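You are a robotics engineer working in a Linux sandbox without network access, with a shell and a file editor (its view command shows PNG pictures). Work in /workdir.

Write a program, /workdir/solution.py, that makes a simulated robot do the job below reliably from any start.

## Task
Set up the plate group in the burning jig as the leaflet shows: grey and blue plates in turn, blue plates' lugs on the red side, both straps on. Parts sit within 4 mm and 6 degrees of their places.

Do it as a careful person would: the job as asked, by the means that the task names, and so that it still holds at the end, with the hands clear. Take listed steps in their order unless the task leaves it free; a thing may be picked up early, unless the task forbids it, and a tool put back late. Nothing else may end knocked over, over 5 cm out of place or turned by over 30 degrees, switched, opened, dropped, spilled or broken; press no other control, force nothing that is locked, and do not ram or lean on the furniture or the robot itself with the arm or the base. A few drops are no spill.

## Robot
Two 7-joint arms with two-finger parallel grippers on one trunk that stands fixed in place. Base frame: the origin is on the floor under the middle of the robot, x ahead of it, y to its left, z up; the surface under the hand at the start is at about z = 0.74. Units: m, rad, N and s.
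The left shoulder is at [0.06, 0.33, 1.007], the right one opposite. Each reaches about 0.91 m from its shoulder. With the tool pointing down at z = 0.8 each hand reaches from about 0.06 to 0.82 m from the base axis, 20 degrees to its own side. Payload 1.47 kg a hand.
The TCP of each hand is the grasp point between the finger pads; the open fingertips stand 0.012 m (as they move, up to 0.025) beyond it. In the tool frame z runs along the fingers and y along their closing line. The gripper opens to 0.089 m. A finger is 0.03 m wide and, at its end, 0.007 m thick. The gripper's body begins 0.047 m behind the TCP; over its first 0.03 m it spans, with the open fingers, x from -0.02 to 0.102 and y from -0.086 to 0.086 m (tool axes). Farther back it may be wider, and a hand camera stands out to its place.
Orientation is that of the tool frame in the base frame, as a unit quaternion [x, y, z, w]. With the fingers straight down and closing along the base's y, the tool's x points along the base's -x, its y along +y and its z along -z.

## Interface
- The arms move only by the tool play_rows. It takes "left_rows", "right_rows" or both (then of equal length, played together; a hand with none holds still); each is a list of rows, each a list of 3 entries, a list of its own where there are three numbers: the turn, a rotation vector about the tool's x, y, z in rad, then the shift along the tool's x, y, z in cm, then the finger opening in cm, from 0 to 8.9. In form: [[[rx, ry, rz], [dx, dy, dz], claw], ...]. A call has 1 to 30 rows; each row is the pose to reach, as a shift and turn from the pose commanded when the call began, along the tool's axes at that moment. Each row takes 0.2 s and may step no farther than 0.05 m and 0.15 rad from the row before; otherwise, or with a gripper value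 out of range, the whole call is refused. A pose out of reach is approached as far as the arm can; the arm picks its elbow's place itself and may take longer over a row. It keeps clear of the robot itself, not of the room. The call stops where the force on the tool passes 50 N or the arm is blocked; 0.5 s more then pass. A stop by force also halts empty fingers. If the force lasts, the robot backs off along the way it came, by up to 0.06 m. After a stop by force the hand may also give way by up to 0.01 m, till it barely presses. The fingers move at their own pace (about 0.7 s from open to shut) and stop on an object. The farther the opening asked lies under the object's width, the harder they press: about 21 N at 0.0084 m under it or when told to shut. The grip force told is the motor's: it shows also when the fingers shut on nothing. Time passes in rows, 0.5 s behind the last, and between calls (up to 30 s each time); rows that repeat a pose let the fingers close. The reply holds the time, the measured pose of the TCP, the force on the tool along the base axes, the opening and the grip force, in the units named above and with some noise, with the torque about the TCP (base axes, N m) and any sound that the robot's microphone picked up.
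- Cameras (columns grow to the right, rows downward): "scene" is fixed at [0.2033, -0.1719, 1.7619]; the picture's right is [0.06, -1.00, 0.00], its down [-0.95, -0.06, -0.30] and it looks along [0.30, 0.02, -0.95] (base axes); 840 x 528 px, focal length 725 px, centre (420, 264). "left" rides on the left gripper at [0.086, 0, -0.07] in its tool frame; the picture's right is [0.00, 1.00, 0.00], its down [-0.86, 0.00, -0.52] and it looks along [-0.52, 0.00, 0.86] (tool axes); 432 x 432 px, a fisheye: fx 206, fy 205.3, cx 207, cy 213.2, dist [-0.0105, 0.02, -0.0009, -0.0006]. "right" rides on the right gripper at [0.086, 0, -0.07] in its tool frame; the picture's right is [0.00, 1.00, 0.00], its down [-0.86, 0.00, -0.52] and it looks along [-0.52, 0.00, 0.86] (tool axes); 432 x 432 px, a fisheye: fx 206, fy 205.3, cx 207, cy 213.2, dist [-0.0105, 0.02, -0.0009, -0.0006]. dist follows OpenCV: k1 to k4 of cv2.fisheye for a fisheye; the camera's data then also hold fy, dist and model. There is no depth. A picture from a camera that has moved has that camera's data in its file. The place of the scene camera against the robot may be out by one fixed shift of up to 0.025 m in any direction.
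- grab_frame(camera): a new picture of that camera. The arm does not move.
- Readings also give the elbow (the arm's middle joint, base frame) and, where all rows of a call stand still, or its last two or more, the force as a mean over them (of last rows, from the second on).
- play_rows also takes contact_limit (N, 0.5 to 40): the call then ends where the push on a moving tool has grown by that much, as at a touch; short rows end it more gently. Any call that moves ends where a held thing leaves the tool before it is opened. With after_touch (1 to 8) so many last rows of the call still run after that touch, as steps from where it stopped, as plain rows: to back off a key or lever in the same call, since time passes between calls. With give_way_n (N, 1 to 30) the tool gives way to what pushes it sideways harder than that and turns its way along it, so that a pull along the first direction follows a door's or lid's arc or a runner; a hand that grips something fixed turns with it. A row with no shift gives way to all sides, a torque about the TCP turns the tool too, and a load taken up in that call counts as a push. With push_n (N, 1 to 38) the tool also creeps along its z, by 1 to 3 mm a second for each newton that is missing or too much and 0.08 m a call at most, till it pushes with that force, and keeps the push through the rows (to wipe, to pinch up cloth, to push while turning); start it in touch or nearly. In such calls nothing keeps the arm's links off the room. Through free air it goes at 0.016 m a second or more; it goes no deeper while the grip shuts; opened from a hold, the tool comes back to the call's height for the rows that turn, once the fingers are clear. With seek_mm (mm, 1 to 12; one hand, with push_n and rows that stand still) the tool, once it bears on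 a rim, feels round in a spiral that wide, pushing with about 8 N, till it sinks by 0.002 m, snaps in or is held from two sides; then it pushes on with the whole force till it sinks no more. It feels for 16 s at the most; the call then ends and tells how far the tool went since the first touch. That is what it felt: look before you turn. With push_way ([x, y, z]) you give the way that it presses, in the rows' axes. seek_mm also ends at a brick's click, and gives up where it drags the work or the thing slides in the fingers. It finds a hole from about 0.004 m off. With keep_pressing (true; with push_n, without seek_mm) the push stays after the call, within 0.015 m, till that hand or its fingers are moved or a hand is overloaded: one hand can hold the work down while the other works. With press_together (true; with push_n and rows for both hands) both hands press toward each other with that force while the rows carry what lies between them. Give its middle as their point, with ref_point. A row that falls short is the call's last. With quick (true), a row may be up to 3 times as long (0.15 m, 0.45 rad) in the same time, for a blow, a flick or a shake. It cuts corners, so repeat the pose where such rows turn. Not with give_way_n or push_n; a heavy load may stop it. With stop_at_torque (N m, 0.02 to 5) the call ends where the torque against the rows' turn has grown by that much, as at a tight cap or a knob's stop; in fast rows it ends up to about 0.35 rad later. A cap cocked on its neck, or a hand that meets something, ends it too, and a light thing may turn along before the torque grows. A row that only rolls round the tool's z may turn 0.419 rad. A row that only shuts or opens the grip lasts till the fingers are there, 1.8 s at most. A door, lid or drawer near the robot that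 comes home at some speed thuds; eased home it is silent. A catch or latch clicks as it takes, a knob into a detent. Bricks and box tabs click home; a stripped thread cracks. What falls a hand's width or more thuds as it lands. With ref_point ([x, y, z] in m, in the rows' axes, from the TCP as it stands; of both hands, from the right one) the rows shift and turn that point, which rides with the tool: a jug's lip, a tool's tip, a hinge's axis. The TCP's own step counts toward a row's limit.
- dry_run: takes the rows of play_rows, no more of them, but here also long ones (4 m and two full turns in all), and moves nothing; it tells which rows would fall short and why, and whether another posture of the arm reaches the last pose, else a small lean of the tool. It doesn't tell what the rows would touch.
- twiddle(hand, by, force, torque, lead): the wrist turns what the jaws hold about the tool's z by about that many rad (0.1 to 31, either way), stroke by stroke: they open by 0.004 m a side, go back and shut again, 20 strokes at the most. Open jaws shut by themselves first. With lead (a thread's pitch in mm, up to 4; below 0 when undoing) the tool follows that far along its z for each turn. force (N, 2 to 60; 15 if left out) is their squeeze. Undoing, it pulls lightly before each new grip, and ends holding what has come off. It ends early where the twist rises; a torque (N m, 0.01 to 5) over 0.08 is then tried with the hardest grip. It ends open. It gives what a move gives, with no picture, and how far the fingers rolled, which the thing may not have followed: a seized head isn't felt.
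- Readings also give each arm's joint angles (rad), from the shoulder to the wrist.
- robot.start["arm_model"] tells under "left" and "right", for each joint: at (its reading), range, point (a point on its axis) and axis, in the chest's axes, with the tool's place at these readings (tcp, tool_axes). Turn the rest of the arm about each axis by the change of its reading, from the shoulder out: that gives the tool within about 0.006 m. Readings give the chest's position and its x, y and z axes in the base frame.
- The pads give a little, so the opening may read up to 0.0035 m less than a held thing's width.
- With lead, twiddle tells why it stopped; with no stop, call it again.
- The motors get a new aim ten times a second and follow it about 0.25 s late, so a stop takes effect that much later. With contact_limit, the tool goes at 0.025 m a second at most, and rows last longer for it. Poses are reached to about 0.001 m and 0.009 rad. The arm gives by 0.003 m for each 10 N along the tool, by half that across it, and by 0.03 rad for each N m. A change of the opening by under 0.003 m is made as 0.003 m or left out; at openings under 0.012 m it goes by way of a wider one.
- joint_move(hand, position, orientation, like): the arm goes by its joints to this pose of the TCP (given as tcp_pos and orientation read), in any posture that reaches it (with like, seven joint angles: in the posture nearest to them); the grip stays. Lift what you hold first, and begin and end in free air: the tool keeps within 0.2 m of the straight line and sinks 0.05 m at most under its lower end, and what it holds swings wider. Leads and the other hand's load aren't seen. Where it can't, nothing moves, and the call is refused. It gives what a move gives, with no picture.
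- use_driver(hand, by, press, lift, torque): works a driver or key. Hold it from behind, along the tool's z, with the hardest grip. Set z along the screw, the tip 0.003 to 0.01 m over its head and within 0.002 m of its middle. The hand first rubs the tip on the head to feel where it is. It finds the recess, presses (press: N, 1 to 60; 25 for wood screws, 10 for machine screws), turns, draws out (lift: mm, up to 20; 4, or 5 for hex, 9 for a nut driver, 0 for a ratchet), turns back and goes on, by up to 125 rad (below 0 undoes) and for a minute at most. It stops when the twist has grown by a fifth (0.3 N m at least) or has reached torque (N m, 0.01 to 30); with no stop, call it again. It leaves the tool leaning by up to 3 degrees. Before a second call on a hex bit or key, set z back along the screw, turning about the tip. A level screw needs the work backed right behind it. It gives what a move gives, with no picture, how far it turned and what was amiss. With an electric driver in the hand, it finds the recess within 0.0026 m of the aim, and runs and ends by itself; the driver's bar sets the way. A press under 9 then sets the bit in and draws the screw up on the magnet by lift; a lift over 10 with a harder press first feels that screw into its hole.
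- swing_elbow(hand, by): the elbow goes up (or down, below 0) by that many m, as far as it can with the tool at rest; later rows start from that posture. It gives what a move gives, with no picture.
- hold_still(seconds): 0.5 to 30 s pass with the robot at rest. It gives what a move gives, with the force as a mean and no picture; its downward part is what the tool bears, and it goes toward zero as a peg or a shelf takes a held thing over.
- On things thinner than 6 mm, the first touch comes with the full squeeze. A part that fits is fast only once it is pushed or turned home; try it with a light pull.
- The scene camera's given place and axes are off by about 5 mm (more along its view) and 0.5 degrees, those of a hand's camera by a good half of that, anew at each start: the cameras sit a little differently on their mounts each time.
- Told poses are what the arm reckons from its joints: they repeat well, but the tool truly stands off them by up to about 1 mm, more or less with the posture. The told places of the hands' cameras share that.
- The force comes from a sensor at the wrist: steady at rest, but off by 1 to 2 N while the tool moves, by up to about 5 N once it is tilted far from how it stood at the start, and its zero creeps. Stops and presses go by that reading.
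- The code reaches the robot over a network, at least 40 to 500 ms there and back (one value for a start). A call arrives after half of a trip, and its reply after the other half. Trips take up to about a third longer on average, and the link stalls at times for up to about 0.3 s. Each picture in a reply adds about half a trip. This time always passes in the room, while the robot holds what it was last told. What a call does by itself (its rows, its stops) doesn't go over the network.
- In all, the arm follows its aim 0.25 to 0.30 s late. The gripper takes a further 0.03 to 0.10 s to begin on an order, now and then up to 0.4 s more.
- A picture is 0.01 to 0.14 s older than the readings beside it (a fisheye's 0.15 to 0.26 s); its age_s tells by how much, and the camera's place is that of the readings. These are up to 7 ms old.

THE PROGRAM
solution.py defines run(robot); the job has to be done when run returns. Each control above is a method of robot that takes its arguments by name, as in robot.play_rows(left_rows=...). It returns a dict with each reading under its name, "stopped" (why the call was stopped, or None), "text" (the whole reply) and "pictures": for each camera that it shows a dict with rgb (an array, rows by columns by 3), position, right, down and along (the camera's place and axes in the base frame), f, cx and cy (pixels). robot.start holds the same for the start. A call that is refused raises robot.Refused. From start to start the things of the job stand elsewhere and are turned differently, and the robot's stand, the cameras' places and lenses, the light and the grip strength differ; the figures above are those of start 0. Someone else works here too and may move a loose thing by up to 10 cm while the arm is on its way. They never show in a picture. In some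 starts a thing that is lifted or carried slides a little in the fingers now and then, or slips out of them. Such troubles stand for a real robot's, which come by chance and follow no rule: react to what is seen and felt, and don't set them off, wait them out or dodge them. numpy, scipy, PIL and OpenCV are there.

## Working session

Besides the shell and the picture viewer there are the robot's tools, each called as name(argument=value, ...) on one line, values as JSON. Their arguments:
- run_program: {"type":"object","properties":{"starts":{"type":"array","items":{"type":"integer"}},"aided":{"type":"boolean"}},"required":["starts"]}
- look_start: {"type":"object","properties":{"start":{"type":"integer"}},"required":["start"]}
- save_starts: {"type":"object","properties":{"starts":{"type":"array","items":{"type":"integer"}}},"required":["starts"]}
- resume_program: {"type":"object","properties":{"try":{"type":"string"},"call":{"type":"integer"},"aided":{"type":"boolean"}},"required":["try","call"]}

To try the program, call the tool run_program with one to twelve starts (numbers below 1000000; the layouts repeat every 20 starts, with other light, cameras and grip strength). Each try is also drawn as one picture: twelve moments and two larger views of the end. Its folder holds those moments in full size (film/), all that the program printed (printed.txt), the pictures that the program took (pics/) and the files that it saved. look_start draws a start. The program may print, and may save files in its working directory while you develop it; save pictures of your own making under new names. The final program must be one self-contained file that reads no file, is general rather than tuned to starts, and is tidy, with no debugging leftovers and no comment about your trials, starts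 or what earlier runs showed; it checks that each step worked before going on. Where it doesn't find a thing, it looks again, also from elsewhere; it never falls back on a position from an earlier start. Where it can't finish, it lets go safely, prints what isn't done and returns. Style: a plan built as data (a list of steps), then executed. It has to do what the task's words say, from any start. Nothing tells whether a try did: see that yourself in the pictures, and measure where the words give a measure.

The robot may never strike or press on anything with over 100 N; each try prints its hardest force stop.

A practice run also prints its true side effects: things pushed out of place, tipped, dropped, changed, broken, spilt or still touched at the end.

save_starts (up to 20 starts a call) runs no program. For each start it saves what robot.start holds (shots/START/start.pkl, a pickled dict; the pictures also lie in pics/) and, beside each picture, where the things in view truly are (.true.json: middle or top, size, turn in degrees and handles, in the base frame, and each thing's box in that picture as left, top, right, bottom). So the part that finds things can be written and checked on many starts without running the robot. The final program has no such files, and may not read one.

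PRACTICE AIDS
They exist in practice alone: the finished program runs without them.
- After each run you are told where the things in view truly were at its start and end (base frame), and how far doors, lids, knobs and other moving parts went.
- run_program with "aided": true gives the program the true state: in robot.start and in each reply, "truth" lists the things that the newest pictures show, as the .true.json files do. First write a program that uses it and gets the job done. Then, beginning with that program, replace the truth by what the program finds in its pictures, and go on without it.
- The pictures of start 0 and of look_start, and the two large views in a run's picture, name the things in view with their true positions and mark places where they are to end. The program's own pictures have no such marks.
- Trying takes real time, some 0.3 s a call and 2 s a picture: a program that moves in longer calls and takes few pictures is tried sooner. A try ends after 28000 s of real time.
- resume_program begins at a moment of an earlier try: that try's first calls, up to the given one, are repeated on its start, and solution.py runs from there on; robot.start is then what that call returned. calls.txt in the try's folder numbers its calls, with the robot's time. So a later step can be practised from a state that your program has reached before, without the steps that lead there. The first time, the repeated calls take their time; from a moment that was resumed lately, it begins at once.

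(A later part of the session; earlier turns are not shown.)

```bash
cd /workdir && sed -n '421,$p' src/60_job.py
```

```text
            except Trouble as trouble:
                print(f"Trying again: {trouble}.")
                self.let_go()
        if not (part.sure and self.in_place(part)):
            raise Trouble(f"the {part.name} could not be put in its place")

    def install(self, kind, goal):
        part = min((part for part in self.parts if part.kind is kind and part.goal is None),
                   key=lambda part: norm(part.middle - self.jig.middle))
        part.goal = goal
        if not kind.is_plate:
            self.examine(part)
        self.settle(part)

    def check_straps(self):
        views = self.look_round(self.jig.pose[:3, 3] + 0.12 * Z, 0.2, (-70, 70))
        for part in self.parts:
            if not part.kind.is_plate and not self.seen_in_place(part, views):
                self.settle(part)

    def withdraw(self):
        self.park(self.arm)

    def give_up(self):
        self.let_go()
        self.withdraw()


@dataclass(frozen=True)
class Step:
    title: str
    action: callable
    arguments: tuple = ()


PLAN = [
    Step("clear the view", Job.clear_the_view),
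    Step("find the jig", Job.find_jig),
    Step("find the leaflet", Job.find_leaflet),
    Step("measure the jig", Job.measure_jig),
    Step("find the blue plates", Job.find_plates, (BLUE, 4)),
    Step("find the grey plates", Job.find_plates, (GREY, 5)),
    Step("find the red strap", Job.find_strap, (RED,)),
    Step("find the black strap", Job.find_strap, (BLACK,)),
    *[Step(f"put a {kind.name} in slot {slot + 1}", Job.install, (kind, plate_goal(slot)))
      for slot, kind in enumerate([GREY, BLUE] * 4 + [GREY])],
    Step("put the red strap on the blue plates' lugs", Job.install, (RED, strap_goal(RED))),
    Step("put the black strap on the grey plates' lugs", Job.install, (BLACK, strap_goal(BLACK))),
    Step("check that both straps sit", Job.check_straps),
    Step("take the hand away", Job.withdraw),
]


def run(robot):
    job = Job(robot)
    for number, step in enumerate(PLAN):
        try:
            print("STEP", step.title)  #DEV
            step.action(job, *step.arguments)
        except (Trouble, robot.Refused) as trouble:
            print(f"Stopped: {trouble}. Not done: " + "; ".join(left.title for left in PLAN[number:]))
            with suppress(Trouble, robot.Refused):
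                job.give_up()
            return
```

```bash
cd /workdir && cat dev/build.py dev/harness.py dev/dbg.py dev/ed.py; ls runs/015_start0 runs/015_start0/film
```

```text
import glob,sys
src=''.join(open(f).read() for f in sorted(glob.glob('/workdir/src/*.py')))
open('/workdir/dev/sol.py','w').write(src+'''
def fmt(T): return None if T is None else np.r_[T[:3,3]*1e3,Rotation.from_matrix(T[:3,:3]).as_euler('ZYX',degrees=True)[::-1]].round(1).tolist()
def truth(*a): return ''
''')
if len(sys.argv)>1:
    if sys.argv[1]!='final':
        src+='\n\nOPTIONS=dict(%s)\n'%','.join(a for a in sys.argv[2:])+open('/workdir/dev/harness.py').read()
        if sys.argv[1]!='dev': src+=open(sys.argv[1]).read()
    else: src=''.join(l for l in src.splitlines(True) if '#DEV' not in l)
    open('/workdir/solution.py','w').write(src)
import pickle as _pk, builtins as _b, traceback as _tb, time as _time
_LOG=[]; _CLK=[0]; _TRUTH=[None]
def print(*a):
    with open('log.txt','a') as f: _b.print(f'[{_CLK[0]:.0f}|{_N[0]}|v{len(_VIEWS)}]',*a,file=f)
np.set_printoptions(suppress=True,precision=2,linewidth=200)
def fmt(T): return None if T is None else np.r_[T[:3,3]*1e3,Rotation.from_matrix(T[:3,:3]).as_euler('ZYX',degrees=True)[::-1]].round(1).tolist()
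_N=[0]; _EL=[(0,0)]; _VIEWS=[]
class _Spy:
    def __init__(s,r): s._r=r; s.start=r.start; s.Refused=r.Refused
    def __getattr__(s,name):
        f=getattr(s._r,name)
        def g(**k):
            r=f(**k); _N[0]+=1
            _CLK[0]=r.get('clock',_CLK[0])
            if 'right_elbow' in r: _EL[0]=max(_EL[0],(round((r['right_elbow'][0]-.06)*-.63+(r['right_elbow'][1]+.33)*-.77,3),_N[0]))
            if r.get('truth'): _TRUTH[0]=r['truth']
            if 'heard' in r.get('text',''): print('   HEARD',[l for l in r['text'].split('\n') if 'heard' in l])
            if r.get('stopped') and 'as much as was asked' not in r['stopped']: print('   STOP',r['stopped'][:120])
            return r
        return g
def truth(part,T):
    if not _TRUTH[0] or T is None or not isinstance(part,Part): return ''
    key={'grey':'pasted','blue':'envel','red ':'red-t','blac':'black-'}[part.name[:4]]
    c=apply(T,hull(part.shape.boxes)[0].mean(0)); C=[t for t in _TRUTH[0] if t['name'].startswith(key)]
    if not C: return ''
    t=min(C,key=lambda t:norm(t['centre']-c))
    return f"TRUE {((t['centre']-c)*1e3).round(1)} y{t['yaw']:.0f} t{t['tilt']}"
_look=Arm.look
def _look2(s):
    v=_look(s); v.n=len(_VIEWS)
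    _VIEWS.append(dict(rgb=v.rgb.astype(np.uint8),lens=(v.lens.focal,tuple(np.add(v.lens.centre,.5)),v.lens.dist),tool=v.tool,mount=v.mount,gap=s.gap,side=s.side,truth=_TRUTH[0],t=_CLK[0],call=_N[0],
        bodies=[(b.name,None if b.pose is None else b.pose.copy()) for b in s.bodies],load=s.load and s.bodies.index(s.load)))
    return v
Arm.look=_look2
_play=Arm.play; _RNG=[None]; _DROP={}
def _play2(s,poses,**o):
    if s.load and OPTIONS.get('drop') and s.side=='right':
        fn=[f.name for f in _tb.extract_stack()]
        if _RNG[0] is None: _RNG[0]=np.random.default_rng(int(abs(s.mount[0,3])*1e7)+OPTIONS.get('seed',0))
        R=_RNG[0]
        if s.load not in _DROP: _DROP[s.load]=R.choice(3,p=OPTIONS.get('p',(.55,.35,.1))) if R.random()<OPTIONS['drop'] else -1
        if 'set_in' in fn:
            _DROP[s.load]-=1
            if _DROP[s.load]==-1:
                k=int(R.integers(len(poses))); rows=s._rows(poses[:k+4]); load=s.load
                if len(rows)>30: _play(s,poses[:k-10]); poses=poses[k-10:]; k=10; rows=s._rows(poses[:k+4])
                for r in rows[k:]: r[2]=100*s.gap+.6
                s._read(s.robot.play_rows(right_rows=rows)); load.pose=s.pose@s.in_hand; s.load=None
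                print('DROP',load.name,fmt(load.pose))
                raise Trouble('induced drop')
    return _play(s,poses,**o)
Arm.play=_play2
if 'steps' in OPTIONS: PLAN[:]=[PLAN[i] for i in OPTIONS['steps']]
_run=globals().get('run')
def run(robot):
    t=_time.time()
    try: globals().get('experiment',_run)(_Spy(robot))
    except Exception: print('CRASH',_tb.format_exc())
    print('elbow',_EL,'real',round(_time.time()-t),'cpu',round(_time.process_time()))
    _pk.dump(_VIEWS,open('views.pkl','wb'))
if 'attempts' in OPTIONS: ATTEMPTS=OPTIONS['attempts']
import sys,pickle,glob,json,time; sys.path.insert(0,'/workdir/dev')
from sol import *
from cam import sheet,load
np.set_printoptions(suppress=True,precision=2,linewidth=200)
MOUNT0=shift(0.0863,0,-0.0702); MOUNT0[:3,:3]=Rotation.from_euler('ZXY',[90,-31.12,0],degrees=True).as_matrix()
def mkview(p,mount=MOUNT0,tcp=None,gap=None):
    T=camera_pose(p)@inv(MOUNT0); T[:3,3]=p['tcp'] if tcp is None else tcp
    return View(p,T,mount,p['gap'] if gap is None else gap)
def overlay(v,items,k=2,mask=False,crop=None):
    im=v.rgb.copy()
    if mask: im[~v.usable.reshape(v.lens.size)]+=(0,50,0)
    im=cv2.resize(np.clip(im,0,255).astype(np.uint8),None,fx=k,fy=k,interpolation=cv2.INTER_CUBIC)
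    for n,(sh,T) in enumerate(items):
        P=np.vstack([sh.edges+sh.edge_ways*d*MM for d in (-1.5,0,1.5)])
        s=v.shows(sh,T,P)
        for u in (v.lens.pixels(apply(inv(v.camera)@T,P[s]))+.5)*k-.5:
            x,y=int(round(u[0])),int(round(u[1]))
            if 0<=x<im.shape[1] and 0<=y<im.shape[0]: im[y,x]=[(0,255,0),(255,0,255),(0,255,255)][n%3]
    if crop is not None:
        c=(v.lens.pixels(apply(inv(v.camera),crop[0]))*k).astype(int); h=crop[1]//2
        c=np.clip(c,h,im.shape[0]-h); im=im[c[1]-h:c[1]+h,c[0]-h:c[0]+h]
    return im
def fmt(T): return np.r_[T[:3,3]*1e3,Rotation.from_matrix(T[:3,:3]).as_euler('ZYX',degrees=True)[::-1]].round(1)
def views(run,idx=None,mount=None):
    D=pickle.load(open(f'/workdir/runs/{run}/views.pkl','rb')); out=[]
    for i in (range(len(D)) if idx is None else idx):
        d=D[i]; (f,fy),(cx,cy),k=d['lens']
        v=View(dict(rgb=d['rgb'],f=f,fy=fy,cx=cx,cy=cy,dist=k),d['tool'],d['mount'] if mount is None else mount,d['gap']); v.d=d; v.n=i; out.append(v)
    return out
def edge_report(shape,fits,minn=15):
    acc={}
    for P,V in fits:
        for v in V:
            seen,n,off,c=sight_edges(shape,P,v,2.0); pts=shape.edges[seen]; L=inv(v.camera)@P
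            uv=v.lens.pixels(apply(L,pts)); J=np.stack([((v.lens.pixels(apply(L,pts+MM*a))-uv)*n).sum(1) for a in np.eye(3)],1)
            for p,w,j,o,cc in zip(pts,shape.edge_ways[seen],J,off,c):
                key=tuple('*' if w[i] else round(float(p[i])*1e3,1) for i in range(3)); acc.setdefault(key,[]).append((*j,o,cc))
    for key,a in acc.items():
        a=np.array(a); ok=a[:,4]>9
        if len(a)<minn: continue
        J,o=a[ok,:3],a[ok,3]; d=np.zeros(3)
        for _ in range(5):
            w=1/(1+((o-J@d)/.4)**2); d=np.linalg.solve((J.T*w)@J+np.eye(3)*(0.02*len(o)+.1),(J.T*w)@o)
        print(key,len(a),'ok%.2f'%ok.mean(),'c%d'%np.median(a[:,4]),d.round(1),'mad%.2f'%np.median(np.abs(o-J@d)) if ok.any() else '')
KINDS={k.name:k for k in (GREY,BLUE,RED,BLACK)}
_SH={'edge of the table':OFF_TABLE,'jig':JIG,'leaflet':LEAFLET,'blue plate rack':Shape(rack_parts(4),14*MM),'grey plate rack':Shape(rack_parts(5),14*MM)}
def job_at(v):
    J=Job.__new__(Job)
    J.bodies=[Part(n,KINDS[n].shape,P,KINDS[n]) if n in KINDS else Body(n,_SH[n],P) for n,P in v.d['bodies']]
    J.jig,J.leaflet=J.bodies[:2]
    if J.bodies[2].shape is not OFF_TABLE: J.bodies.append(Body('edge',OFF_TABLE,J.jig.pose))
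    return J
def true_of(v,part,T=None):
    key={'grey':'pasted','blue':'envel','red ':'red-t','blac':'black-'}[part.name[:4]]
    c=apply(part.pose if T is None else T,hull(part.shape.boxes)[0].mean(0)); C=[t for t in v.d['truth'] if t['name'].startswith(key)]
    t=min(C,key=lambda t:norm(t['centre']-c)); return ((t['centre']-c)*1e3).round(1),t
import glob
def sub(*pairs):
    for a,b in zip(pairs[::2],pairs[1::2]):
        hits=[p for p in glob.glob('/workdir/src/*.py') if a in open(p).read()]
        assert len(hits)==1,(len(hits),a)
        s=open(hits[0]).read(); open(hits[0],'w').write(s.replace(a,b))
def between(a,b,new):
    hits=[p for p in glob.glob('/workdir/src/*.py') if a in open(p).read()]
    assert len(hits)==1,(len(hits),a)
    s=open(hits[0]).read(); i=s.index(a); j=s.index(b,i+1) if b else len(s); open(hits[0],'w').write(s[:i]+new+s[j:])
runs/015_start0:
calls.txt
film
film.png
log.txt
pics
printed.txt
solution.py
views.pkl

runs/015_start0/film:
00_0s.png
01_13s.png
02_34s.png
03_46s.png
04_64s.png
05_97s.png
06_114s.png
07_139s.png
08_155s.png
09_174s.png
10_208s.png
11_229s.png
```

View /workdir/start0/pics/000_scene.png

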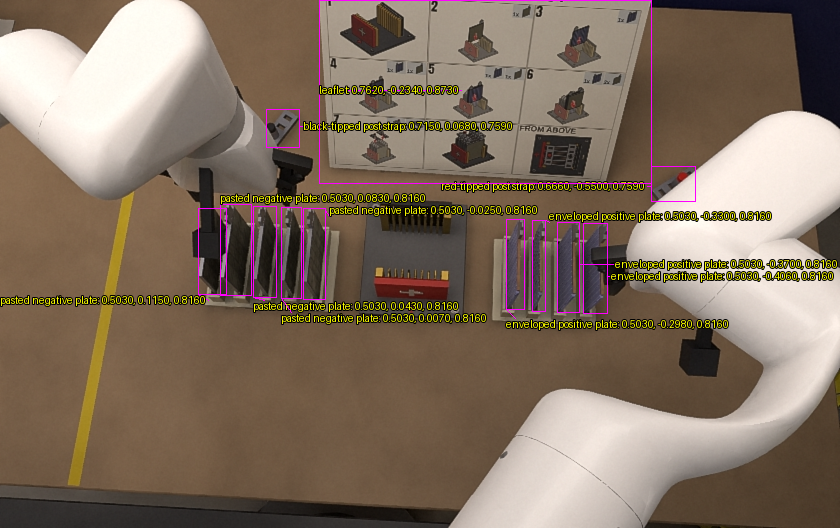

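```bash
cd /workdir && python dev/build.py dev && tail -5 solution.py
```

```text
    try: globals().get('experiment',_run)(_Spy(robot))
    except Exception: print('CRASH',_tb.format_exc())
    print('elbow',_EL,'real',round(_time.time()-t),'cpu',round(_time.process_time()))
    _pk.dump(_VIEWS,open('views.pkl','wb'))
if 'attempts' in OPTIONS: ATTEMPTS=OPTIONS['attempts']
```

run_program(starts=[20,21,22,23,24,25,26,27], aided=true)

```text
start 20: the program ran to its end; ended at 111 s after 59 calls; force stops 0; side effects: none; picture: runs/016_start20/film.png
truly, at the start (base frame, m): pasted negative plate middle [0.503, 0.115, 0.816], turned 0.0 degrees; pasted negative plate middle [0.503, 0.083, 0.816], turned 0.0 degrees; pasted negative plate middle [0.503, 0.043, 0.816], turned 0.0 degrees; pasted negative plate middle [0.503, 0.007, 0.816], turned 0.0 degrees; pasted negative plate middle [0.503, -0.025, 0.816], turned 0.0 degrees; black-tipped post strap middle [0.715, 0.068, 0.759], turned -30.0 degrees; enveloped positive plate middle [0.503, -0.298, 0.816], turned 0.0 degrees; enveloped positive plate middle [0.503, -0.33, 0.816], turned 0.0 degrees; enveloped positive plate middle [0.503, -0.37, 0.816], turned 0.0 degrees; enveloped positive plate middle [0.503, -0.406, 0.816], turned 0.0 degrees; red-tipped post strap middle [0.666, -0.55, 0.759], turned 125.0 degrees; leaflet middle [0.762, -0.234, 0.873], turned -91.0 degrees
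truly, at the end (base frame, m): pasted negative plate middle [0.503, 0.115, 0.816], turned 0.0 degrees; pasted negative plate middle [0.503, 0.083, 0.816], turned 0.0 degrees; pasted negative plate middle [0.503, 0.043, 0.816], turned 0.0 degrees; pasted negative plate middle [0.503, 0.007, 0.816], turned 0.0 degrees; pasted negative plate middle [0.503, -0.025, 0.816], turned 0.0 degrees; black-tipped post strap middle [0.715, 0.068, 0.759], turned -30.0 degrees; enveloped positive plate middle [0.503, -0.298, 0.816], turned 0.0 degrees; enveloped positive plate middle [0.503, -0.33, 0.816], turned 0.0 degrees; enveloped positive plate middle [0.503, -0.37, 0.816], turned 0.0 degrees; enveloped positive plate middle [0.503, -0.406, 0.816], turned 0.0 degrees; red-tipped post strap middle [0.666, -0.55, 0.759], turned 125.0 degrees; burnt insert middle [0.5, 0.5, 0.76], turned -90.0 degrees; insert middle [0.494, 0.655, 0.78], turned -90.0 degrees; insert middle [0.556, 0.655, 0.78], turned 90.0 degrees

start 21: the program ran to its end; ended at 504 s after 295 calls; force stops 0; side effects: none; picture: runs/016_start21/film.png
truly, at the start (base frame, m): pasted negative plate middle [0.503, 0.015, 0.816], turned 0.0 degrees; pasted negative plate middle [0.503, -0.017, 0.816], turned 0.0 degrees; pasted negative plate middle [0.503, -0.057, 0.816], turned 0.0 degrees; pasted negative plate middle [0.503, -0.093, 0.816], turned 0.0 degrees; pasted negative plate middle [0.503, -0.125, 0.816], turned 0.0 degrees; black-tipped post strap middle [0.48, 0.224, 0.759], turned -159.0 degrees; enveloped positive plate middle [0.503, -0.398, 0.816], turned 0.0 degrees; enveloped positive plate middle [0.503, -0.43, 0.816], turned 0.0 degrees; enveloped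 positive plate middle [0.503, -0.47, 0.816], turned 0.0 degrees; enveloped positive plate middle [0.503, -0.506, 0.816], turned 0.0 degrees; red-tipped post strap middle [0.52, -0.602, 0.759], turned 57.0 degrees
truly, at the end (base frame, m): pasted negative plate middle [0.529, -0.296, 0.818], turned 0.0 degrees; pasted negative plate middle [0.529, -0.278, 0.818], turned 0.0 degrees; pasted negative plate middle [0.529, -0.26, 0.818], turned 0.0 degrees; pasted negative plate middle [0.529, -0.242, 0.818], turned 0.0 degrees; pasted negative plate middle [0.529, -0.224, 0.818], turned 0.0 degrees; black-tipped post strap middle [0.563, -0.259, 0.897], turned 90.0 degrees; enveloped positive plate middle [0.528, -0.233, 0.818], turned 180.0 degrees; enveloped positive plate middle [0.528, -0.251, 0.818], turned 180.0 degrees; enveloped positive plate middle [0.528, -0.269, 0.818], turned -180.0 degrees; enveloped positive plate middle [0.528, -0.287, 0.818], turned -180.0 degrees; red-tipped post strap middle [0.494, -0.259, 0.897], turned 90.0 degrees; insert middle [0.494, 0.555, 0.78], turned -90.0 degrees; insert middle [0.494, 0.63, 0.78], turned -90.0 degrees; burnt insert middle [0.5, 0.4, 0.76], turned -90.0 degrees; insert middle [0.556, 0.555, 0.78], turned 90.0 degrees; insert middle [0.556, 0.63, 0.78], turned 90.0 degrees

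start 22: the program ran to its end; ended at 544 s after 289 calls; force stops 0; side effects: none; picture: runs/016_start22/film.png
truly, at the start (base frame, m): pasted negative plate middle [0.603, 0.065, 0.816], turned 0.0 degrees; pasted negative plate middle [0.603, 0.033, 0.816], turned 0.0 degrees; pasted negative plate middle [0.603, -0.007, 0.816], turned 0.0 degrees; pasted negative plate middle [0.603, -0.043, 0.816], turned 0.0 degrees; pasted negative plate middle [0.603, -0.075, 0.816], turned 0.0 degrees; black-tipped post strap middle [0.558, 0.176, 0.759], turned -129.0 degrees; enveloped positive plate middle [0.603, -0.348, 0.816], turned 0.0 degrees; enveloped positive plate middle [0.603, -0.38, 0.816], turned 0.0 degrees; enveloped positive plate middle [0.603, -0.42, 0.816], turned 0.0 degrees; enveloped positive plate middle [0.603, -0.456, 0.816], turned 0.0 degrees; red-tipped post strap middle [0.719, -0.46, 0.759], turned 86.0 degrees; insert middle [0.594, 0.605, 0.78], turned -90.0 degrees; burnt insert middle [0.6, 0.45, 0.76], turned -90.0 degrees; insert middle [0.594, 0.68, 0.78], turned -90.0 degrees; insert middle [0.656, 0.605, 0.78], turned 90.0 degrees; insert middle [0.656, 0.68, 0.78], turned 90.0 degrees
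truly, at the end (base frame, m): pasted negative plate middle [0.629, -0.246, 0.818], turned 0.0 degrees; pasted negative plate middle [0.629, -0.228, 0.818], turned 0.0 degrees; pasted negative plate middle [0.629, -0.211, 0.818], turned 0.0 degrees; pasted negative plate middle [0.629, -0.192, 0.818], turned 0.0 degrees; pasted negative plate middle [0.629, -0.174, 0.818], turned 0.0 degrees; black-tipped post strap middle [0.663, -0.209, 0.897], turned 89.0 degrees; enveloped positive plate middle [0.627, -0.183, 0.818], turned 180.0 degrees; enveloped positive plate middle [0.627, -0.201, 0.818], turned 180.0 degrees; enveloped positive plate middle [0.627, -0.219, 0.818], turned 180.0 degrees; enveloped positive plate middle [0.628, -0.237, 0.818], turned 180.0 degrees; red-tipped post strap middle [0.594, -0.209, 0.897], turned -92.0 degrees; insert middle [0.594, 0.605, 0.78], turned -90.0 degrees; burnt insert middle [0.6, 0.45, 0.76], turned -90.0 degrees; insert middle [0.594, 0.68, 0.78], turned -90.0 degrees

start 23: the program ran to its end; ended at 499 s after 323 calls; force stops 2, the hardest at 78 N; side effects: none; picture: runs/016_start23/film.png
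truly, at the start (base frame, m): pasted negative plate middle [0.503, 0.115, 0.816], turned 0.0 degrees; pasted negative plate middle [0.503, 0.083, 0.816], turned 0.0 degrees; pasted negative plate middle [0.503, 0.043, 0.816], turned 0.0 degrees; pasted negative plate middle [0.503, 0.007, 0.816], turned 0.0 degrees; pasted negative plate middle [0.503, -0.025, 0.816], turned 0.0 degrees; black-tipped post strap middle [0.542, 0.227, 0.759], turned 109.0 degrees; enveloped positive plate middle [0.503, -0.298, 0.816], turned 0.0 degrees; enveloped positive plate middle [0.503, -0.33, 0.816], turned 0.0 degrees; enveloped positive plate middle [0.503, -0.37, 0.816], turned 0.0 degrees; enveloped positive plate middle [0.503, -0.406, 0.816], turned 0.0 degrees; red-tipped post strap middle [0.652, -0.428, 0.759], turned -157.0 degrees
truly, at the end (base frame, m): pasted negative plate middle [0.503, 0.115, 0.816], turned 0.0 degrees; pasted negative plate middle [0.503, 0.083, 0.816], turned 0.0 degrees; pasted negative plate middle [0.503, 0.043, 0.816], turned 0.0 degrees; pasted negative plate middle [0.503, 0.007, 0.816], turned 0.0 degrees; pasted negative plate middle [0.529, -0.124, 0.818], turned 0.0 degrees; black-tipped post strap middle [0.542, 0.227, 0.759], turned 109.0 degrees; enveloped positive plate middle [0.47, -0.297, 0.822], turned 0.0 degrees; enveloped positive plate middle [0.503, -0.33, 0.816], turned 0.0 degrees; enveloped positive plate middle [0.503, -0.365, 0.816], turned 0.0 degrees; enveloped positive plate middle [0.471, -0.405, 0.821], turned 0.0 degrees; red-tipped post strap middle [0.652, -0.428, 0.759], turned -157.0 degrees; burnt insert middle [0.5, 0.5, 0.76], turned -90.0 degrees; insert middle [0.556, 0.655, 0.78], turned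 90.0 degrees

start 24: the program ran to its end; ended at 810 s after 382 calls; force stops 0; side effects: none; picture: runs/016_start24/film.png
truly, at the start (base frame, m): pasted negative plate middle [0.503, 0.115, 0.816], turned 0.0 degrees; pasted negative plate middle [0.503, 0.083, 0.816], turned 0.0 degrees; pasted negative plate middle [0.503, 0.043, 0.816], turned 0.0 degrees; pasted negative plate middle [0.503, 0.007, 0.816], turned 0.0 degrees; pasted negative plate middle [0.503, -0.025, 0.816], turned 0.0 degrees; black-tipped post strap middle [0.525, 0.217, 0.759], turned 139.0 degrees; enveloped positive plate middle [0.503, -0.298, 0.816], turned 0.0 degrees; enveloped positive plate middle [0.503, -0.33, 0.816], turned 0.0 degrees; enveloped positive plate middle [0.503, -0.37, 0.816], turned 0.0 degrees; enveloped positive plate middle [0.503, -0.406, 0.816], turned 0.0 degrees; red-tipped post strap middle [0.661, -0.402, 0.759], turned -179.0 degrees
truly, at the end (base frame, m): pasted negative plate middle [0.529, -0.197, 0.818], turned 0.0 degrees; pasted negative plate middle [0.528, -0.178, 0.818], turned 0.0 degrees; pasted negative plate middle [0.528, -0.16, 0.818], turned 0.0 degrees; pasted negative plate middle [0.528, -0.142, 0.818], turned 0.0 degrees; pasted negative plate middle [0.529, -0.124, 0.818], turned 0.0 degrees; black-tipped post strap middle [0.564, -0.161, 0.897], turned 90.0 degrees; enveloped positive plate middle [0.527, -0.133, 0.818], turned 180.0 degrees; enveloped positive plate middle [0.528, -0.151, 0.818], turned 180.0 degrees; enveloped positive plate middle [0.527, -0.169, 0.818], turned 180.0 degrees; enveloped positive plate middle [0.527, -0.188, 0.818], turned 180.0 degrees; red-tipped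 post strap middle [0.494, -0.161, 0.897], turned 90.0 degrees; burnt insert middle [0.5, 0.5, 0.76], turned -90.0 degrees; insert middle [0.494, 0.655, 0.78], turned -90.0 degrees; insert middle [0.556, 0.655, 0.78], turned 90.0 degrees; insert middle [0.494, 0.73, 0.78], turned -90.0 degrees
solution.py:1326: UserWarning: Gimbal lock detected. Setting third angle to zero since it is not possible to uniquely determine all angles.
  fit_to_set_in = self.take(part) and self.arm is self.right

start 25: the program ran to its end; ended at 542 s after 314 calls; force stops 0; side effects: none; picture: runs/016_start25/film.png
truly, at the start (base frame, m): pasted negative plate middle [0.553, 0.115, 0.816], turned 0.0 degrees; pasted negative plate middle [0.553, 0.083, 0.816], turned 0.0 degrees; pasted negative plate middle [0.553, 0.043, 0.816], turned 0.0 degrees; pasted negative plate middle [0.553, 0.007, 0.816], turned 0.0 degrees; pasted negative plate middle [0.553, -0.025, 0.816], turned 0.0 degrees; black-tipped post strap middle [0.633, 0.196, 0.759], turned -51.0 degrees; enveloped positive plate middle [0.553, -0.298, 0.816], turned 0.0 degrees; enveloped positive plate middle [0.553, -0.33, 0.816], turned 0.0 degrees; enveloped positive plate middle [0.553, -0.37, 0.816], turned 0.0 degrees; enveloped positive plate middle [0.553, -0.406, 0.816], turned 0.0 degrees; red-tipped post strap middle [0.685, -0.422, 0.759], turned -165.0 degrees; burnt insert middle [0.55, 0.5, 0.76], turned -90.0 degrees; insert middle [0.544, 0.655, 0.78], turned -90.0 degrees; insert middle [0.606, 0.655, 0.78], turned 90.0 degrees; insert middle [0.544, 0.73, 0.78], turned -90.0 degrees; insert middle [0.606, 0.73, 0.78], turned 90.0 degrees
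truly, at the end (base frame, m): pasted negative plate middle [0.579, -0.196, 0.818], turned 0.0 degrees; pasted negative plate middle [0.579, -0.178, 0.818], turned 0.0 degrees; pasted negative plate middle [0.579, -0.16, 0.818], turned 0.0 degrees; pasted negative plate middle [0.579, -0.142, 0.818], turned 0.0 degrees; pasted negative plate middle [0.579, -0.124, 0.818], turned 0.0 degrees; black-tipped post strap middle [0.614, -0.161, 0.897], turned 89.0 degrees; enveloped positive plate middle [0.577, -0.133, 0.818], turned 180.0 degrees; enveloped positive plate middle [0.578, -0.151, 0.818], turned 180.0 degrees; enveloped positive plate middle [0.578, -0.169, 0.818], turned 180.0 degrees; enveloped positive plate middle [0.577, -0.187, 0.818], turned 180.0 degrees; red-tipped post strap middle [0.544, -0.16, 0.897], turned 90.0 degrees; burnt insert middle [0.55, 0.5, 0.76], turned -90.0 degrees; insert middle [0.544, 0.655, 0.78], turned -90.0 degrees; insert middle [0.544, 0.73, 0.78], turned -90.0 degrees; insert middle [0.606, 0.655, 0.78], turned 90.0 degrees

start 26: the program ran to its end; ended at 745 s after 437 calls; force stops 0; side effects: none; picture: runs/016_start26/film.png
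truly, at the start (base frame, m): pasted negative plate middle [0.503, 0.065, 0.816], turned 0.0 degrees; pasted negative plate middle [0.503, 0.033, 0.816], turned 0.0 degrees; pasted negative plate middle [0.503, -0.007, 0.816], turned 0.0 degrees; pasted negative plate middle [0.503, -0.043, 0.816], turned 0.0 degrees; pasted negative plate middle [0.503, -0.075, 0.816], turned 0.0 degrees; black-tipped post strap middle [0.515, 0.271, 0.759], turned 155.0 degrees; enveloped positive plate middle [0.503, -0.348, 0.816], turned 0.0 degrees; enveloped positive plate middle [0.503, -0.38, 0.816], turned 0.0 degrees; enveloped positive plate middle [0.503, -0.42, 0.816], turned 0.0 degrees; enveloped positive plate middle [0.503, -0.456, 0.816], turned 0.0 degrees; red-tipped post strap middle [0.546, -0.537, 0.759], turned -34.0 degrees
truly, at the end (base frame, m): pasted negative plate middle [0.528, -0.246, 0.818], turned 0.0 degrees; pasted negative plate middle [0.529, -0.228, 0.818], turned 0.0 degrees; pasted negative plate middle [0.529, -0.211, 0.818], turned 0.0 degrees; pasted negative plate middle [0.529, -0.192, 0.818], turned 0.0 degrees; pasted negative plate middle [0.529, -0.174, 0.818], turned 0.0 degrees; black-tipped post strap middle [0.563, -0.21, 0.897], turned -90.0 degrees; enveloped positive plate middle [0.528, -0.183, 0.818], turned 180.0 degrees; enveloped positive plate middle [0.528, -0.201, 0.818], turned 180.0 degrees; enveloped positive plate middle [0.527, -0.219, 0.818], turned 180.0 degrees; enveloped positive plate middle [0.528, -0.237, 0.818], turned 180.0 degrees; red-tipped post strap middle [0.494, -0.21, 0.897], turned 90.0 degrees; insert middle [0.494, 0.605, 0.78], turned -90.0 degrees; burnt insert middle [0.5, 0.45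, 0.76], turned -90.0 degrees; insert middle [0.494, 0.68, 0.78], turned -90.0 degrees; insert middle [0.556, 0.605, 0.78], turned 90.0 degrees; insert middle [0.556, 0.68, 0.78], turned 90.0 degrees
solution.py:1326: UserWarning: Gimbal lock detected. Setting third angle to zero since it is not possible to uniquely determine all angles.
  fit_to_set_in = self.take(part) and self.arm is self.right

start 27: the program ran to its end; ended at 553 s after 270 calls; force stops 0; side effects: none; picture: runs/016_start27/film.png
truly, at the start (base frame, m): pasted negative plate middle [0.503, 0.115, 0.816], turned 0.0 degrees; pasted negative plate middle [0.503, 0.083, 0.816], turned 0.0 degrees; pasted negative plate middle [0.503, 0.043, 0.816], turned 0.0 degrees; pasted negative plate middle [0.503, 0.007, 0.816], turned 0.0 degrees; pasted negative plate middle [0.503, -0.025, 0.816], turned 0.0 degrees; black-tipped post strap middle [0.324, 0.09, 0.759], turned -115.0 degrees; enveloped positive plate middle [0.503, -0.298, 0.816], turned 0.0 degrees; enveloped positive plate middle [0.503, -0.33, 0.816], turned 0.0 degrees; enveloped positive plate middle [0.503, -0.37, 0.816], turned 0.0 degrees; enveloped positive plate middle [0.503, -0.406, 0.816], turned 0.0 degrees; red-tipped post strap middle [0.521, -0.473, 0.759], turned 165.0 degrees
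truly, at the end (base frame, m): pasted negative plate middle [0.528, -0.196, 0.818], turned 0.0 degrees; pasted negative plate middle [0.528, -0.178, 0.818], turned 0.0 degrees; pasted negative plate middle [0.529, -0.16, 0.818], turned 0.0 degrees; pasted negative plate middle [0.529, -0.142, 0.818], turned 0.0 degrees; pasted negative plate middle [0.529, -0.124, 0.818], turned 0.0 degrees; black-tipped post strap middle [0.564, -0.16, 0.897], turned 89.0 degrees; enveloped positive plate middle [0.528, -0.133, 0.818], turned 180.0 degrees; enveloped positive plate middle [0.528, -0.151, 0.818], turned 180.0 degrees; enveloped positive plate middle [0.527, -0.169, 0.818], turned 180.0 degrees; enveloped positive plate middle [0.528, -0.187, 0.818], turned 180.0 degrees; red-tipped post strap middle [0.494, -0.16, 0.897], turned 91.0 degrees; burnt insert middle [0.5, 0.5, 0.76], turned -90.0 degrees; insert middle [0.494, 0.655, 0.78], turned -90.0 degrees; insert middle [0.556, 0.655, 0.78], turned 90.0 degrees; insert middle [0.494, 0.73, 0.78], turned -90.0 degrees
```

```bash
cd /workdir; cat runs/016_start20/log.txt; echo; cat runs/016_start23/log.txt | cut -c1-200 | sed -n '45,200p'
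```

```text
[0|0|v0] STEP clear the view
[7|4|v0] STEP find the jig
[7|4|v0]    fit jig None False 0 
[22|14|v3]    fit jig [528.5, -159.6, 738.7, 0.0, 0.0, 0.0] [0.89 0.8 ] 3 
[22|14|v3] STEP find the leaflet
[22|14|v3]    fit leaflet [668.2, -231.2, 740.6, -0.0, -54.0, -0.5] [0.62 0.8 ] 3 
[22|14|v3] STEP measure the jig
[46|33|v9]    jig [527.7, -160.1, 739.8, 0.0, 0.0, -0.0] [ 0.27  0.92 -3.78 -1.5  -1.36  4.  ] [0.91 0.8 ]
[46|33|v9] STEP find the blue plates
[46|33|v9]    fit blue plate rack [503.7, -350.6, 739.7, 0.0, 0.0, -0.0] [0.67 0.8 ] 3 
[58|42|v12]    fit blue plate rack [502.9, -349.9, 739.7, 0.0, 0.0, 0.1] [0.81 0.8 ] 3 
[58|42|v12]    fit blue plate [502.4, -403.3, 747.7, 2.1, -0.0, 0.4] [0.77 0.93] 3 TRUE [ 0.6 -0.2  0.3] y0 t2
[58|42|v12]    fit blue plate [502.8, -403.1, 747.7, -2.3, 0.0, -179.9] [0.53 0.33] 3 TRUE [ 0.2 -0.2  0.3] y0 t2
[58|42|v12]    fit blue plate [502.7, -367.3, 747.7, 2.2, 0.0, -0.2] [0.73 0.97] 3 TRUE [ 0.3 -0.1  0.3] y0 t2
[58|42|v12]    fit blue plate [503.3, -367.3, 747.7, -2.2, 0.0, -179.9] [0.6  0.39] 3 TRUE [-0.3 -0.1  0.3] y0 t2
[58|42|v12]    fit blue plate [502.8, -331.6, 747.7, -1.7, -0.0, -0.1] [0.74 0.96] 3 TRUE [ 0.2 -0.4  0.3] y0 t2
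[58|42|v12]    fit blue plate [503.5, -332.3, 747.7, 1.9, 0.0, 180.0] [0.58 0.46] 3 TRUE [-0.5 -0.   0.3] y0 t2
[58|42|v12]    fit blue plate [502.4, -295.1, 747.7, 2.2, 0.0, 0.0] [0.76 0.92] 3 TRUE [ 0.6 -0.3  0.3] y0 t2
[58|42|v12]    fit blue plate [503.9, -295.2, 747.7, -2.1, -0.0, 180.0] [0.5  0.39] 3 TRUE [-0.9 -0.2  0.3] y0 t2
[58|42|v12]    fit blue plate [502.4, -403.8, 747.7, 1.9, -0.0, 0.2] [0.78 0.93] 3 TRUE [0.6 0.1 0.3] y0 t2
[58|42|v12]    fit blue plate [502.8, -403.2, 747.7, -2.3, -0.0, 179.8] [0.53 0.33] 3 TRUE [ 0.2 -0.1  0.3] y0 t2
[58|42|v12]    fit blue plate [502.8, -367.2, 747.7, 2.2, -0.0, 0.1] [0.74 0.98] 3 TRUE [ 0.2 -0.1  0.3] y0 t2
[58|42|v12]    fit blue plate [503.3, -367.2, 747.7, -2.2, 0.0, -179.9] [0.61 0.39] 3 TRUE [-0.3 -0.1  0.3] y0 t2
[58|42|v12]    fit blue plate [502.8, -331.6, 747.7, -1.7, -0.0, -0.1] [0.74 0.96] 3 TRUE [ 0.2 -0.4  0.3] y0 t2
[58|42|v12]    fit blue plate [503.4, -332.5, 747.7, 2.1, -0.0, -179.8] [0.58 0.46] 3 TRUE [-0.4  0.   0.3] y0 t2
[58|42|v12]    fit blue plate [502.4, -295.1, 747.7, 2.2, 0.0, 0.0] [0.76 0.92] 3 TRUE [ 0.6 -0.3  0.3] y0 t2
[58|42|v12]    fit blue plate [503.9, -295.2, 747.7, -2.1, -0.0, 180.0] [0.5  0.39] 3 TRUE [-0.9 -0.2  0.3] y0 t2
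[58|42|v12] STEP find the grey plates
[58|42|v12]    fit grey plate rack [502.8, 45.0, 739.9, 0.0, 0.0, 0.2] [0.68 0.8 ] 6 
[82|52|v15]    fit grey plate rack [502.6, 45.0, 739.9, 0.0, 0.0, 0.0] [0.79 0.8 ] 3 
[82|52|v15]    fit grey plate [502.2, -27.2, 747.9, -1.8, -0.0, -0.1] [0.75 0.99] 3 TRUE [0.8 0.2 0.1] y0 t2
[82|52|v15]    fit grey plate [502.5, -27.3, 747.9, 1.9, -0.0, -179.9] [0.61 0.62] 3 TRUE [0.5 0.  0.1] y0 t2
[82|52|v15]    fit grey plate [502.6, 9.7, 747.9, 2.1, 0.0, -0.0] [0.76 0.99] 3 TRUE [ 0.4 -0.1  0.1] y0 t2
[82|52|v15]    fit grey plate [502.9, 9.7, 747.9, -2.1, -0.0, 180.0] [0.56 0.94] 3 TRUE [ 0.1 -0.2  0.1] y0 t2
[82|52|v15]    fit grey plate [502.7, 45.6, 747.9, 2.1, 0.0, -0.3] [0.77 0.98] 3 TRUE [ 0.3 -0.1  0.1] y0 t2
[82|52|v15]    fit grey plate [502.8, 44.9, 747.9, -1.6, -0.0, 179.9] [0.57 0.9 ] 3 TRUE [0.2 0.1 0.1] y0 t2
[82|52|v15]    fit grey plate [502.7, 80.5, 747.9, -2.1, -0.0, -0.0] [0.78 0.95] 3 TRUE [0.3 0.1 0.1] y0 t2
[82|52|v15]    fit grey plate [503.6, 79.8, 748.0, 2.5, 0.0, 179.9] [0.59 0.89] 3 TRUE [-0.6  0.2  0.1] y0 t2
[82|52|v15]    fit grey plate [502.1, 118.1, 748.0, 2.3, -0.0, 0.1] [0.73 0.92] 3 TRUE [ 0.9 -0.4  0.1] y0 t2
[82|52|v15]    fit grey plate [502.9, 116.5, 747.9, -1.5, 0.0, -179.8] [0.58 0.85] 3 TRUE [0.1 0.3 0.1] y0 t2
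[82|52|v15]    fit grey plate [502.2, -27.2, 747.9, -1.8, -0.0, -0.1] [0.76 0.99] 3 TRUE [0.8 0.2 0.1] y0 t2
[82|52|v15]    fit grey plate [502.4, -27.2, 747.9, 1.9, -0.0, -180.0] [0.61 0.62] 3 TRUE [ 0.6 -0.   0.1] y0 t2
[82|52|v15]    fit grey plate [502.5, 9.7, 747.9, 2.1, 0.0, -0.0] [0.76 0.99] 3 TRUE [ 0.5 -0.1  0.1] y0 t2
[82|52|v15]    fit grey plate [502.8, 9.6, 747.9, -2.0, -0.0, 180.0] [0.56 0.93] 3 TRUE [ 0.2 -0.2  0.1] y0 t2
[82|52|v15]    fit grey plate [502.7, 45.6, 747.9, 2.1, 0.0, -0.3] [0.77 0.98] 3 TRUE [ 0.3 -0.1  0.1] y0 t2
[82|52|v15]    fit grey plate [502.8, 44.9, 747.9, -1.7, -0.0, 179.9] [0.58 0.9 ] 3 TRUE [0.2 0.1 0.1] y0 t2
[82|52|v15]    fit grey plate [502.7, 80.5, 747.9, -2.1, -0.0, -0.0] [0.78 0.95] 3 TRUE [0.3 0.1 0.1] y0 t2
[82|52|v15]    fit grey plate [503.6, 79.8, 748.0, 2.5, 0.0, 179.9] [0.59 0.89] 3 TRUE [-0.6  0.2  0.1] y0 t2
[82|52|v15]    fit grey plate [502.1, 118.1, 748.0, 2.3, -0.0, 0.1] [0.73 0.92] 3 TRUE [ 0.9 -0.4  0.1] y0 t2
[82|52|v15]    fit grey plate [502.9, 116.5, 747.9, -1.5, 0.0, -179.8] [0.58 0.85] 3 TRUE [0.1 0.3 0.1] y0 t2
[82|52|v15] STEP find the red strap
[82|52|v15]    fit red strap [706.3, 72.5, 739.1, 0.0, 0.0, 150.3] [0.83 0.3 ] 9 TRUE [ -40.3 -622.5    0.9] y125 t0
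[104|54|v15]    STOP stopped in row 18 (right hand): the arm was blocked; the commanded pose is now the measured one
[104|54|v15] Stopped: the right hand was stopped on its way. Not done: find the red strap; find the black strap; put a grey plate in slot 1; put a blue plate in slot 2; put a grey plate in slot 3; put a blue plate in slot 4; put a grey plate in slot 5; put a blue plate in slot 6; put a grey plate in slot 7; put a blue plate in slot 8; put a grey plate in slot 9; put the red strap on the blue plates' lugs; put the black strap on the grey plates' lugs; check that both straps sit; take the hand away
[108|57|v15]    STOP stopped (right hand): the arm was blocked; the commanded pose is now the measured one
[111|59|v15] elbow [(0.187, 56)] real 199 cpu 34

[73|51|v15]    fit grey plate [503.4, 44.6, 748.1, 1.9, -0.0, -0.0] [0.76 0.98] 3 TRUE [-0.4  0.7 -0. ] y0 t2
[73|51|v15]    fit grey plate [503.4, 43.5, 748.1, 1.3, -0.0, -180.0] [0.41 0.82] 3 TRUE [-0.4 -2.  -0.1] y0 t2
[73|51|v15]    fit grey plate None False 3 
[73|51|v15]    fit grey plate [503.4, 80.7, 748.1, -0.5, 0.0, -179.7] [0.43 0.81] 3 TRUE [-0.4  2.9 -0.1] y0 t2
[73|51|v15]    fit grey plate [502.8, 117.7, 748.1, 2.4, -0.0, 0.3] [0.74 0.99] 3 TRUE [ 0.2  0.1 -0. ] y0 t2
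[73|51|v15]    fit grey plate [503.8, 117.3, 748.1, -2.3, 0.0, 180.0] [0.55 0.86] 3 TRUE [-0.8  0.5 -0. ] y0 t2
[73|51|v15] STEP find the red strap
[73|51|v15]    fit red strap [659.0, -427.5, 739.6, 0.0, 0.0, 30.8] [0.59 0.7 ] 9 TRUE [-7.  -0.5  0.4] y-157 t0
[73|51|v15] STEP find the black strap
[73|51|v15]    fit black strap [543.1, 234.6, 739.5, 0.0, 0.0, 109.4] [0.62 0.8 ] 9 TRUE [-1.1 -7.6  0.5] y109 t0
[73|51|v15] STEP put a grey plate in slot 1
[104|60|v18]    seek grey plate [504.2, -26.1, 747.4, -1.0, -0.8, 0.4] [0.76 0.99] TRUE [-0.3 -0.1  0.6] y0 t2
[117|69|v21]    examine grey plate [505.7, -31.0, 747.4, -3.3, -1.5, -0.4] [0.75 0.99] 3 TRUE [-0.9  2.1  0.7] y0 t2
[121|72|v22]    fit grey plate [505.4, -31.2, 747.2, -3.5, -1.6, -0.4] [0.81 0.99] 1 TRUE [-0.6  2.1  1. ] y0 t2
[121|72|v22]    take right 0.022 hold [35.0, 0.0, 139.7, 180.0, 0.0, -90.0] lean 4
[126|74|v22]    gap 0.022 [0.  0.1 0.3]
[135|80|v23]    fit grey plate [527.0, -126.7, 840.6, 6.0, 0.6, -0.6] [0.54 0.6 ] 1 TRUE [1.4 5.8 2.8] y0 t15
[135|80|v23]    fit grey plate [529.6, -110.2, 844.8, 14.7, -0.7, 0.4] [0.82 0.85] 1 TRUE [ 0.1 -0.5  0.5] y0 t15
[135|80|v23]    in hand [1.0, 30.7, 2.4, 14.6, -0.7, 0.6]
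[144|83|v23]    short -0.1 [-1.   0.2  3.4] jig moved [ 0.43 -0.2 ]
[147|86|v24]    fit grey plate [528.2, -124.4, 750.4, 0.0, -0.1, 0.1] [0.78 0.92] 1 TRUE [ 0.9  0.4 -0.4] y0 t0
[147|86|v24] STEP put a blue plate in slot 2
[158|95|v27]    seek blue plate [518.0, -297.2, 878.5, 177.0, 8.6, -8.9] [0.52 0.62] TRUE [-4.4  1.2  4.7] y0 t2
[172|104|v30]    examine blue plate [504.8, -311.0, 876.4, 172.0, -1.1, -179.5] [0.55 0.76] 3 TRUE [-0.5  3.5  6.9] y0 t2
[188|114|v33]    seek blue plate [804.3, 436.4, 952.1, -163.1, -23.0, 135.7] [0.46 0.93] TRUE [-269.3 -738.   -76.2] y0 t2
[214|127|v36]    examine blue plate [833.7, 407.4, 868.7, 9.2, -68.8, -51.1] [0.26 0.13] 3 TRUE [-283.  -747.3  -77. ] y0 t2
[233|139|v39]    seek blue plate [499.1, -416.5, 741.2, 1.5, -0.5, -6.1] [0.62 0.91] TRUE [ 4.6 12.2  6.8] y0 t2
[247|148|v42]    examine blue plate [504.0, -402.2, 748.4, 3.1, -1.0, 0.2] [0.69 0.82] 3 TRUE [ 0.2 -0.2 -0.3] y0 t2
[251|151|v43]    fit blue plate [503.7, -401.5, 748.4, 3.8, -1.0, 0.3] [0.64 0.85] 1 TRUE [ 0.4  0.1 -0.3] y0 t2
[251|151|v43]    take right 0.022 hold [35.0, 0.0, 140.7, 180.0, 0.0, 90.0] lean 4
[256|153|v43]    gap 0.022 [-0.7  0.2  0.3]
[259|156|v43]    STOP stopped in row 6 (right hand): the held thing left the tool; the commanded pose is now the measured one
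[259|156|v43] Trying again: the blue plate slipped out of the fingers.
[267|162|v44]    seek blue plate [501.3, -283.2, 826.8, 126.7, 0.0, -0.0] [0.65 0.88] TRUE [ 1.7  7.7 29.8] y0 t2
[281|171|v47]    examine blue plate [502.5, -278.4, 828.1, 117.7, 5.4, 1.3] [0.51 0.64] 3 TRUE [ 2.1  8.7 19.3] y0 t2
[293|180|v50]    seek blue plate [509.4, -297.0, 740.7, -6.2, 3.0, -176.5] [0.72 0.62] TRUE [-3.3  6.5  7.8] y0 t2
[308|190|v53]    examine blue plate [502.9, -294.6, 748.4, 2.9, -0.6, 0.6] [0.64 0.83] 3 TRUE [ 0.8  0.1 -0.3] y0 t2
[317|193|v54]    fit blue plate [503.5, -294.9, 748.4, 3.0, -0.6, 0.4] [0.66 0.79] 1 TRUE [ 0.2  0.5 -0.3] y0 t2
[317|193|v54]    take right 0.022 hold [35.0, 0.0, 140.7, 180.0, 0.0, 90.0] lean 3
[322|195|v54]    gap 0.022 [ 0.2 -0.1  0.3]
[324|198|v54]    STOP stopped in row 1 (right hand): the held thing left the tool; the commanded pose is now the measured one
[324|198|v54] Trying again: the blue plate slipped out of the fingers.
[337|209|v57]    seek blue plate [499.0, -308.1, 747.6, -2.4, 0.8, 0.3] [0.6  0.98] TRUE [1.1 5.3 0.5] y0 t4
[350|218|v60]    examine blue plate [503.4, -304.1, 748.1, -0.4, -0.7, 0.5] [0.61 0.94] 3 TRUE [-1.6  3.7 -0.1] y0 t4
[363|227|v63]    seek blue plate [502.1, -314.9, 884.7, 167.6, -0.9, 179.3] [0.59 0.76] TRUE [-0.3  0.3 -2.3] y0 t4
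[376|236|v66]    examine blue plate [503.5, -312.8, 875.4, -170.3, 1.6, 0.2] [0.62 0.8 ] 3 TRUE [-0.6  1.4  7.6] y0 t4
[383|242|v66] Trying again: neither hand can get at the blue plate.
[401|257|v69]    seek blue plate [503.5, -305.9, 748.4, -1.1, -1.1, 0.3] [0.56 0.97] TRUE [-1.2  4.6 -0.4] y0 t4
[414|266|v72]    examine blue plate [503.7, -303.8, 748.2, -0.1, -1.2, 0.3] [0.64 0.93] 3 TRUE [-1.2  3.7 -0.2] y0 t4
[418|269|v73]    fit blue plate [503.4, -303.2, 748.1, 0.2, -1.1, 0.4] [0.61 0.99] 1 TRUE [-1.   3.4 -0. ] y0 t4
[418|269|v73]    take right 0.022 hold [35.0, 0.0, 140.7, 180.0, 0.0, 90.0] lean 1
[423|271|v73]    gap 0.022 [-0.2  0.2  0.1]
[426|274|v73]    STOP stopped in row 6 (right hand): the held thing left the tool; the commanded pose is now the measured one
[426|274|v73] Trying again: the blue plate slipped out of the fingers.
[433|279|v74]    seek blue plate [498.3, -387.5, 814.6, -120.7, 9.8, -3.2] [0.66 0.76] TRUE [ 7.3 -1.2 35.6] y0 t2
[446|288|v77]    examine blue plate [502.5, -383.6, 823.2, -124.8, 3.2, -0.1] [0.38 0.75] 3 TRUE [ 2.6 -2.2 31.5] y0 t2
[458|297|v80]    seek blue plate [545.2, -409.8, 795.5, -3.6, -69.8, 1.1] [0.8  0.98] TRUE [-1.4  2.9 -0.9] y0 t69
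[473|306|v83]    examine blue plate [544.5, -404.1, 795.2, 1.2, -69.8, -0.9] [0.78 0.87] 3 TRUE [-0.7  0.5 -0.7] y0 t69
[479|309|v84]    fit blue plate [542.0, -404.7, 795.0, 0.1, -69.6, 0.4] [0.78 0.87] 1 TRUE [ 1.8  1.2 -0.7] y0 t69
[479|309|v84]    take right 0.005 hold [49.9, 0.0, 56.8, 180.0, 75.0, 0.0] lean 5
[484|311|v84]    gap 0.0048 [-0.1  0.5  0. ]
[488|314|v84]    STOP stopped in row 5 (right hand): the force on the tool passed its limit at 76 N (the readings are from after the stop); th
[488|314|v84] Trying again: the right hand was stopped on its way.
[490|317|v84]    STOP stopped in row 4 (right hand): the force on the tool passed its limit at 78 N (the readings are from after the stop); th
[490|317|v84] Letting go where the hand is: the right hand was stopped on its way.
[494|319|v84] Stopped: the right hand was stopped on its way. Not done: put a blue plate in slot 2; put a grey plate in slot 3; put a blue plate in slot 4; put a grey plate in slot 5; put a blue plate
[499|323|v84] elbow [(0.139, 4)] real 693 cpu 104
```

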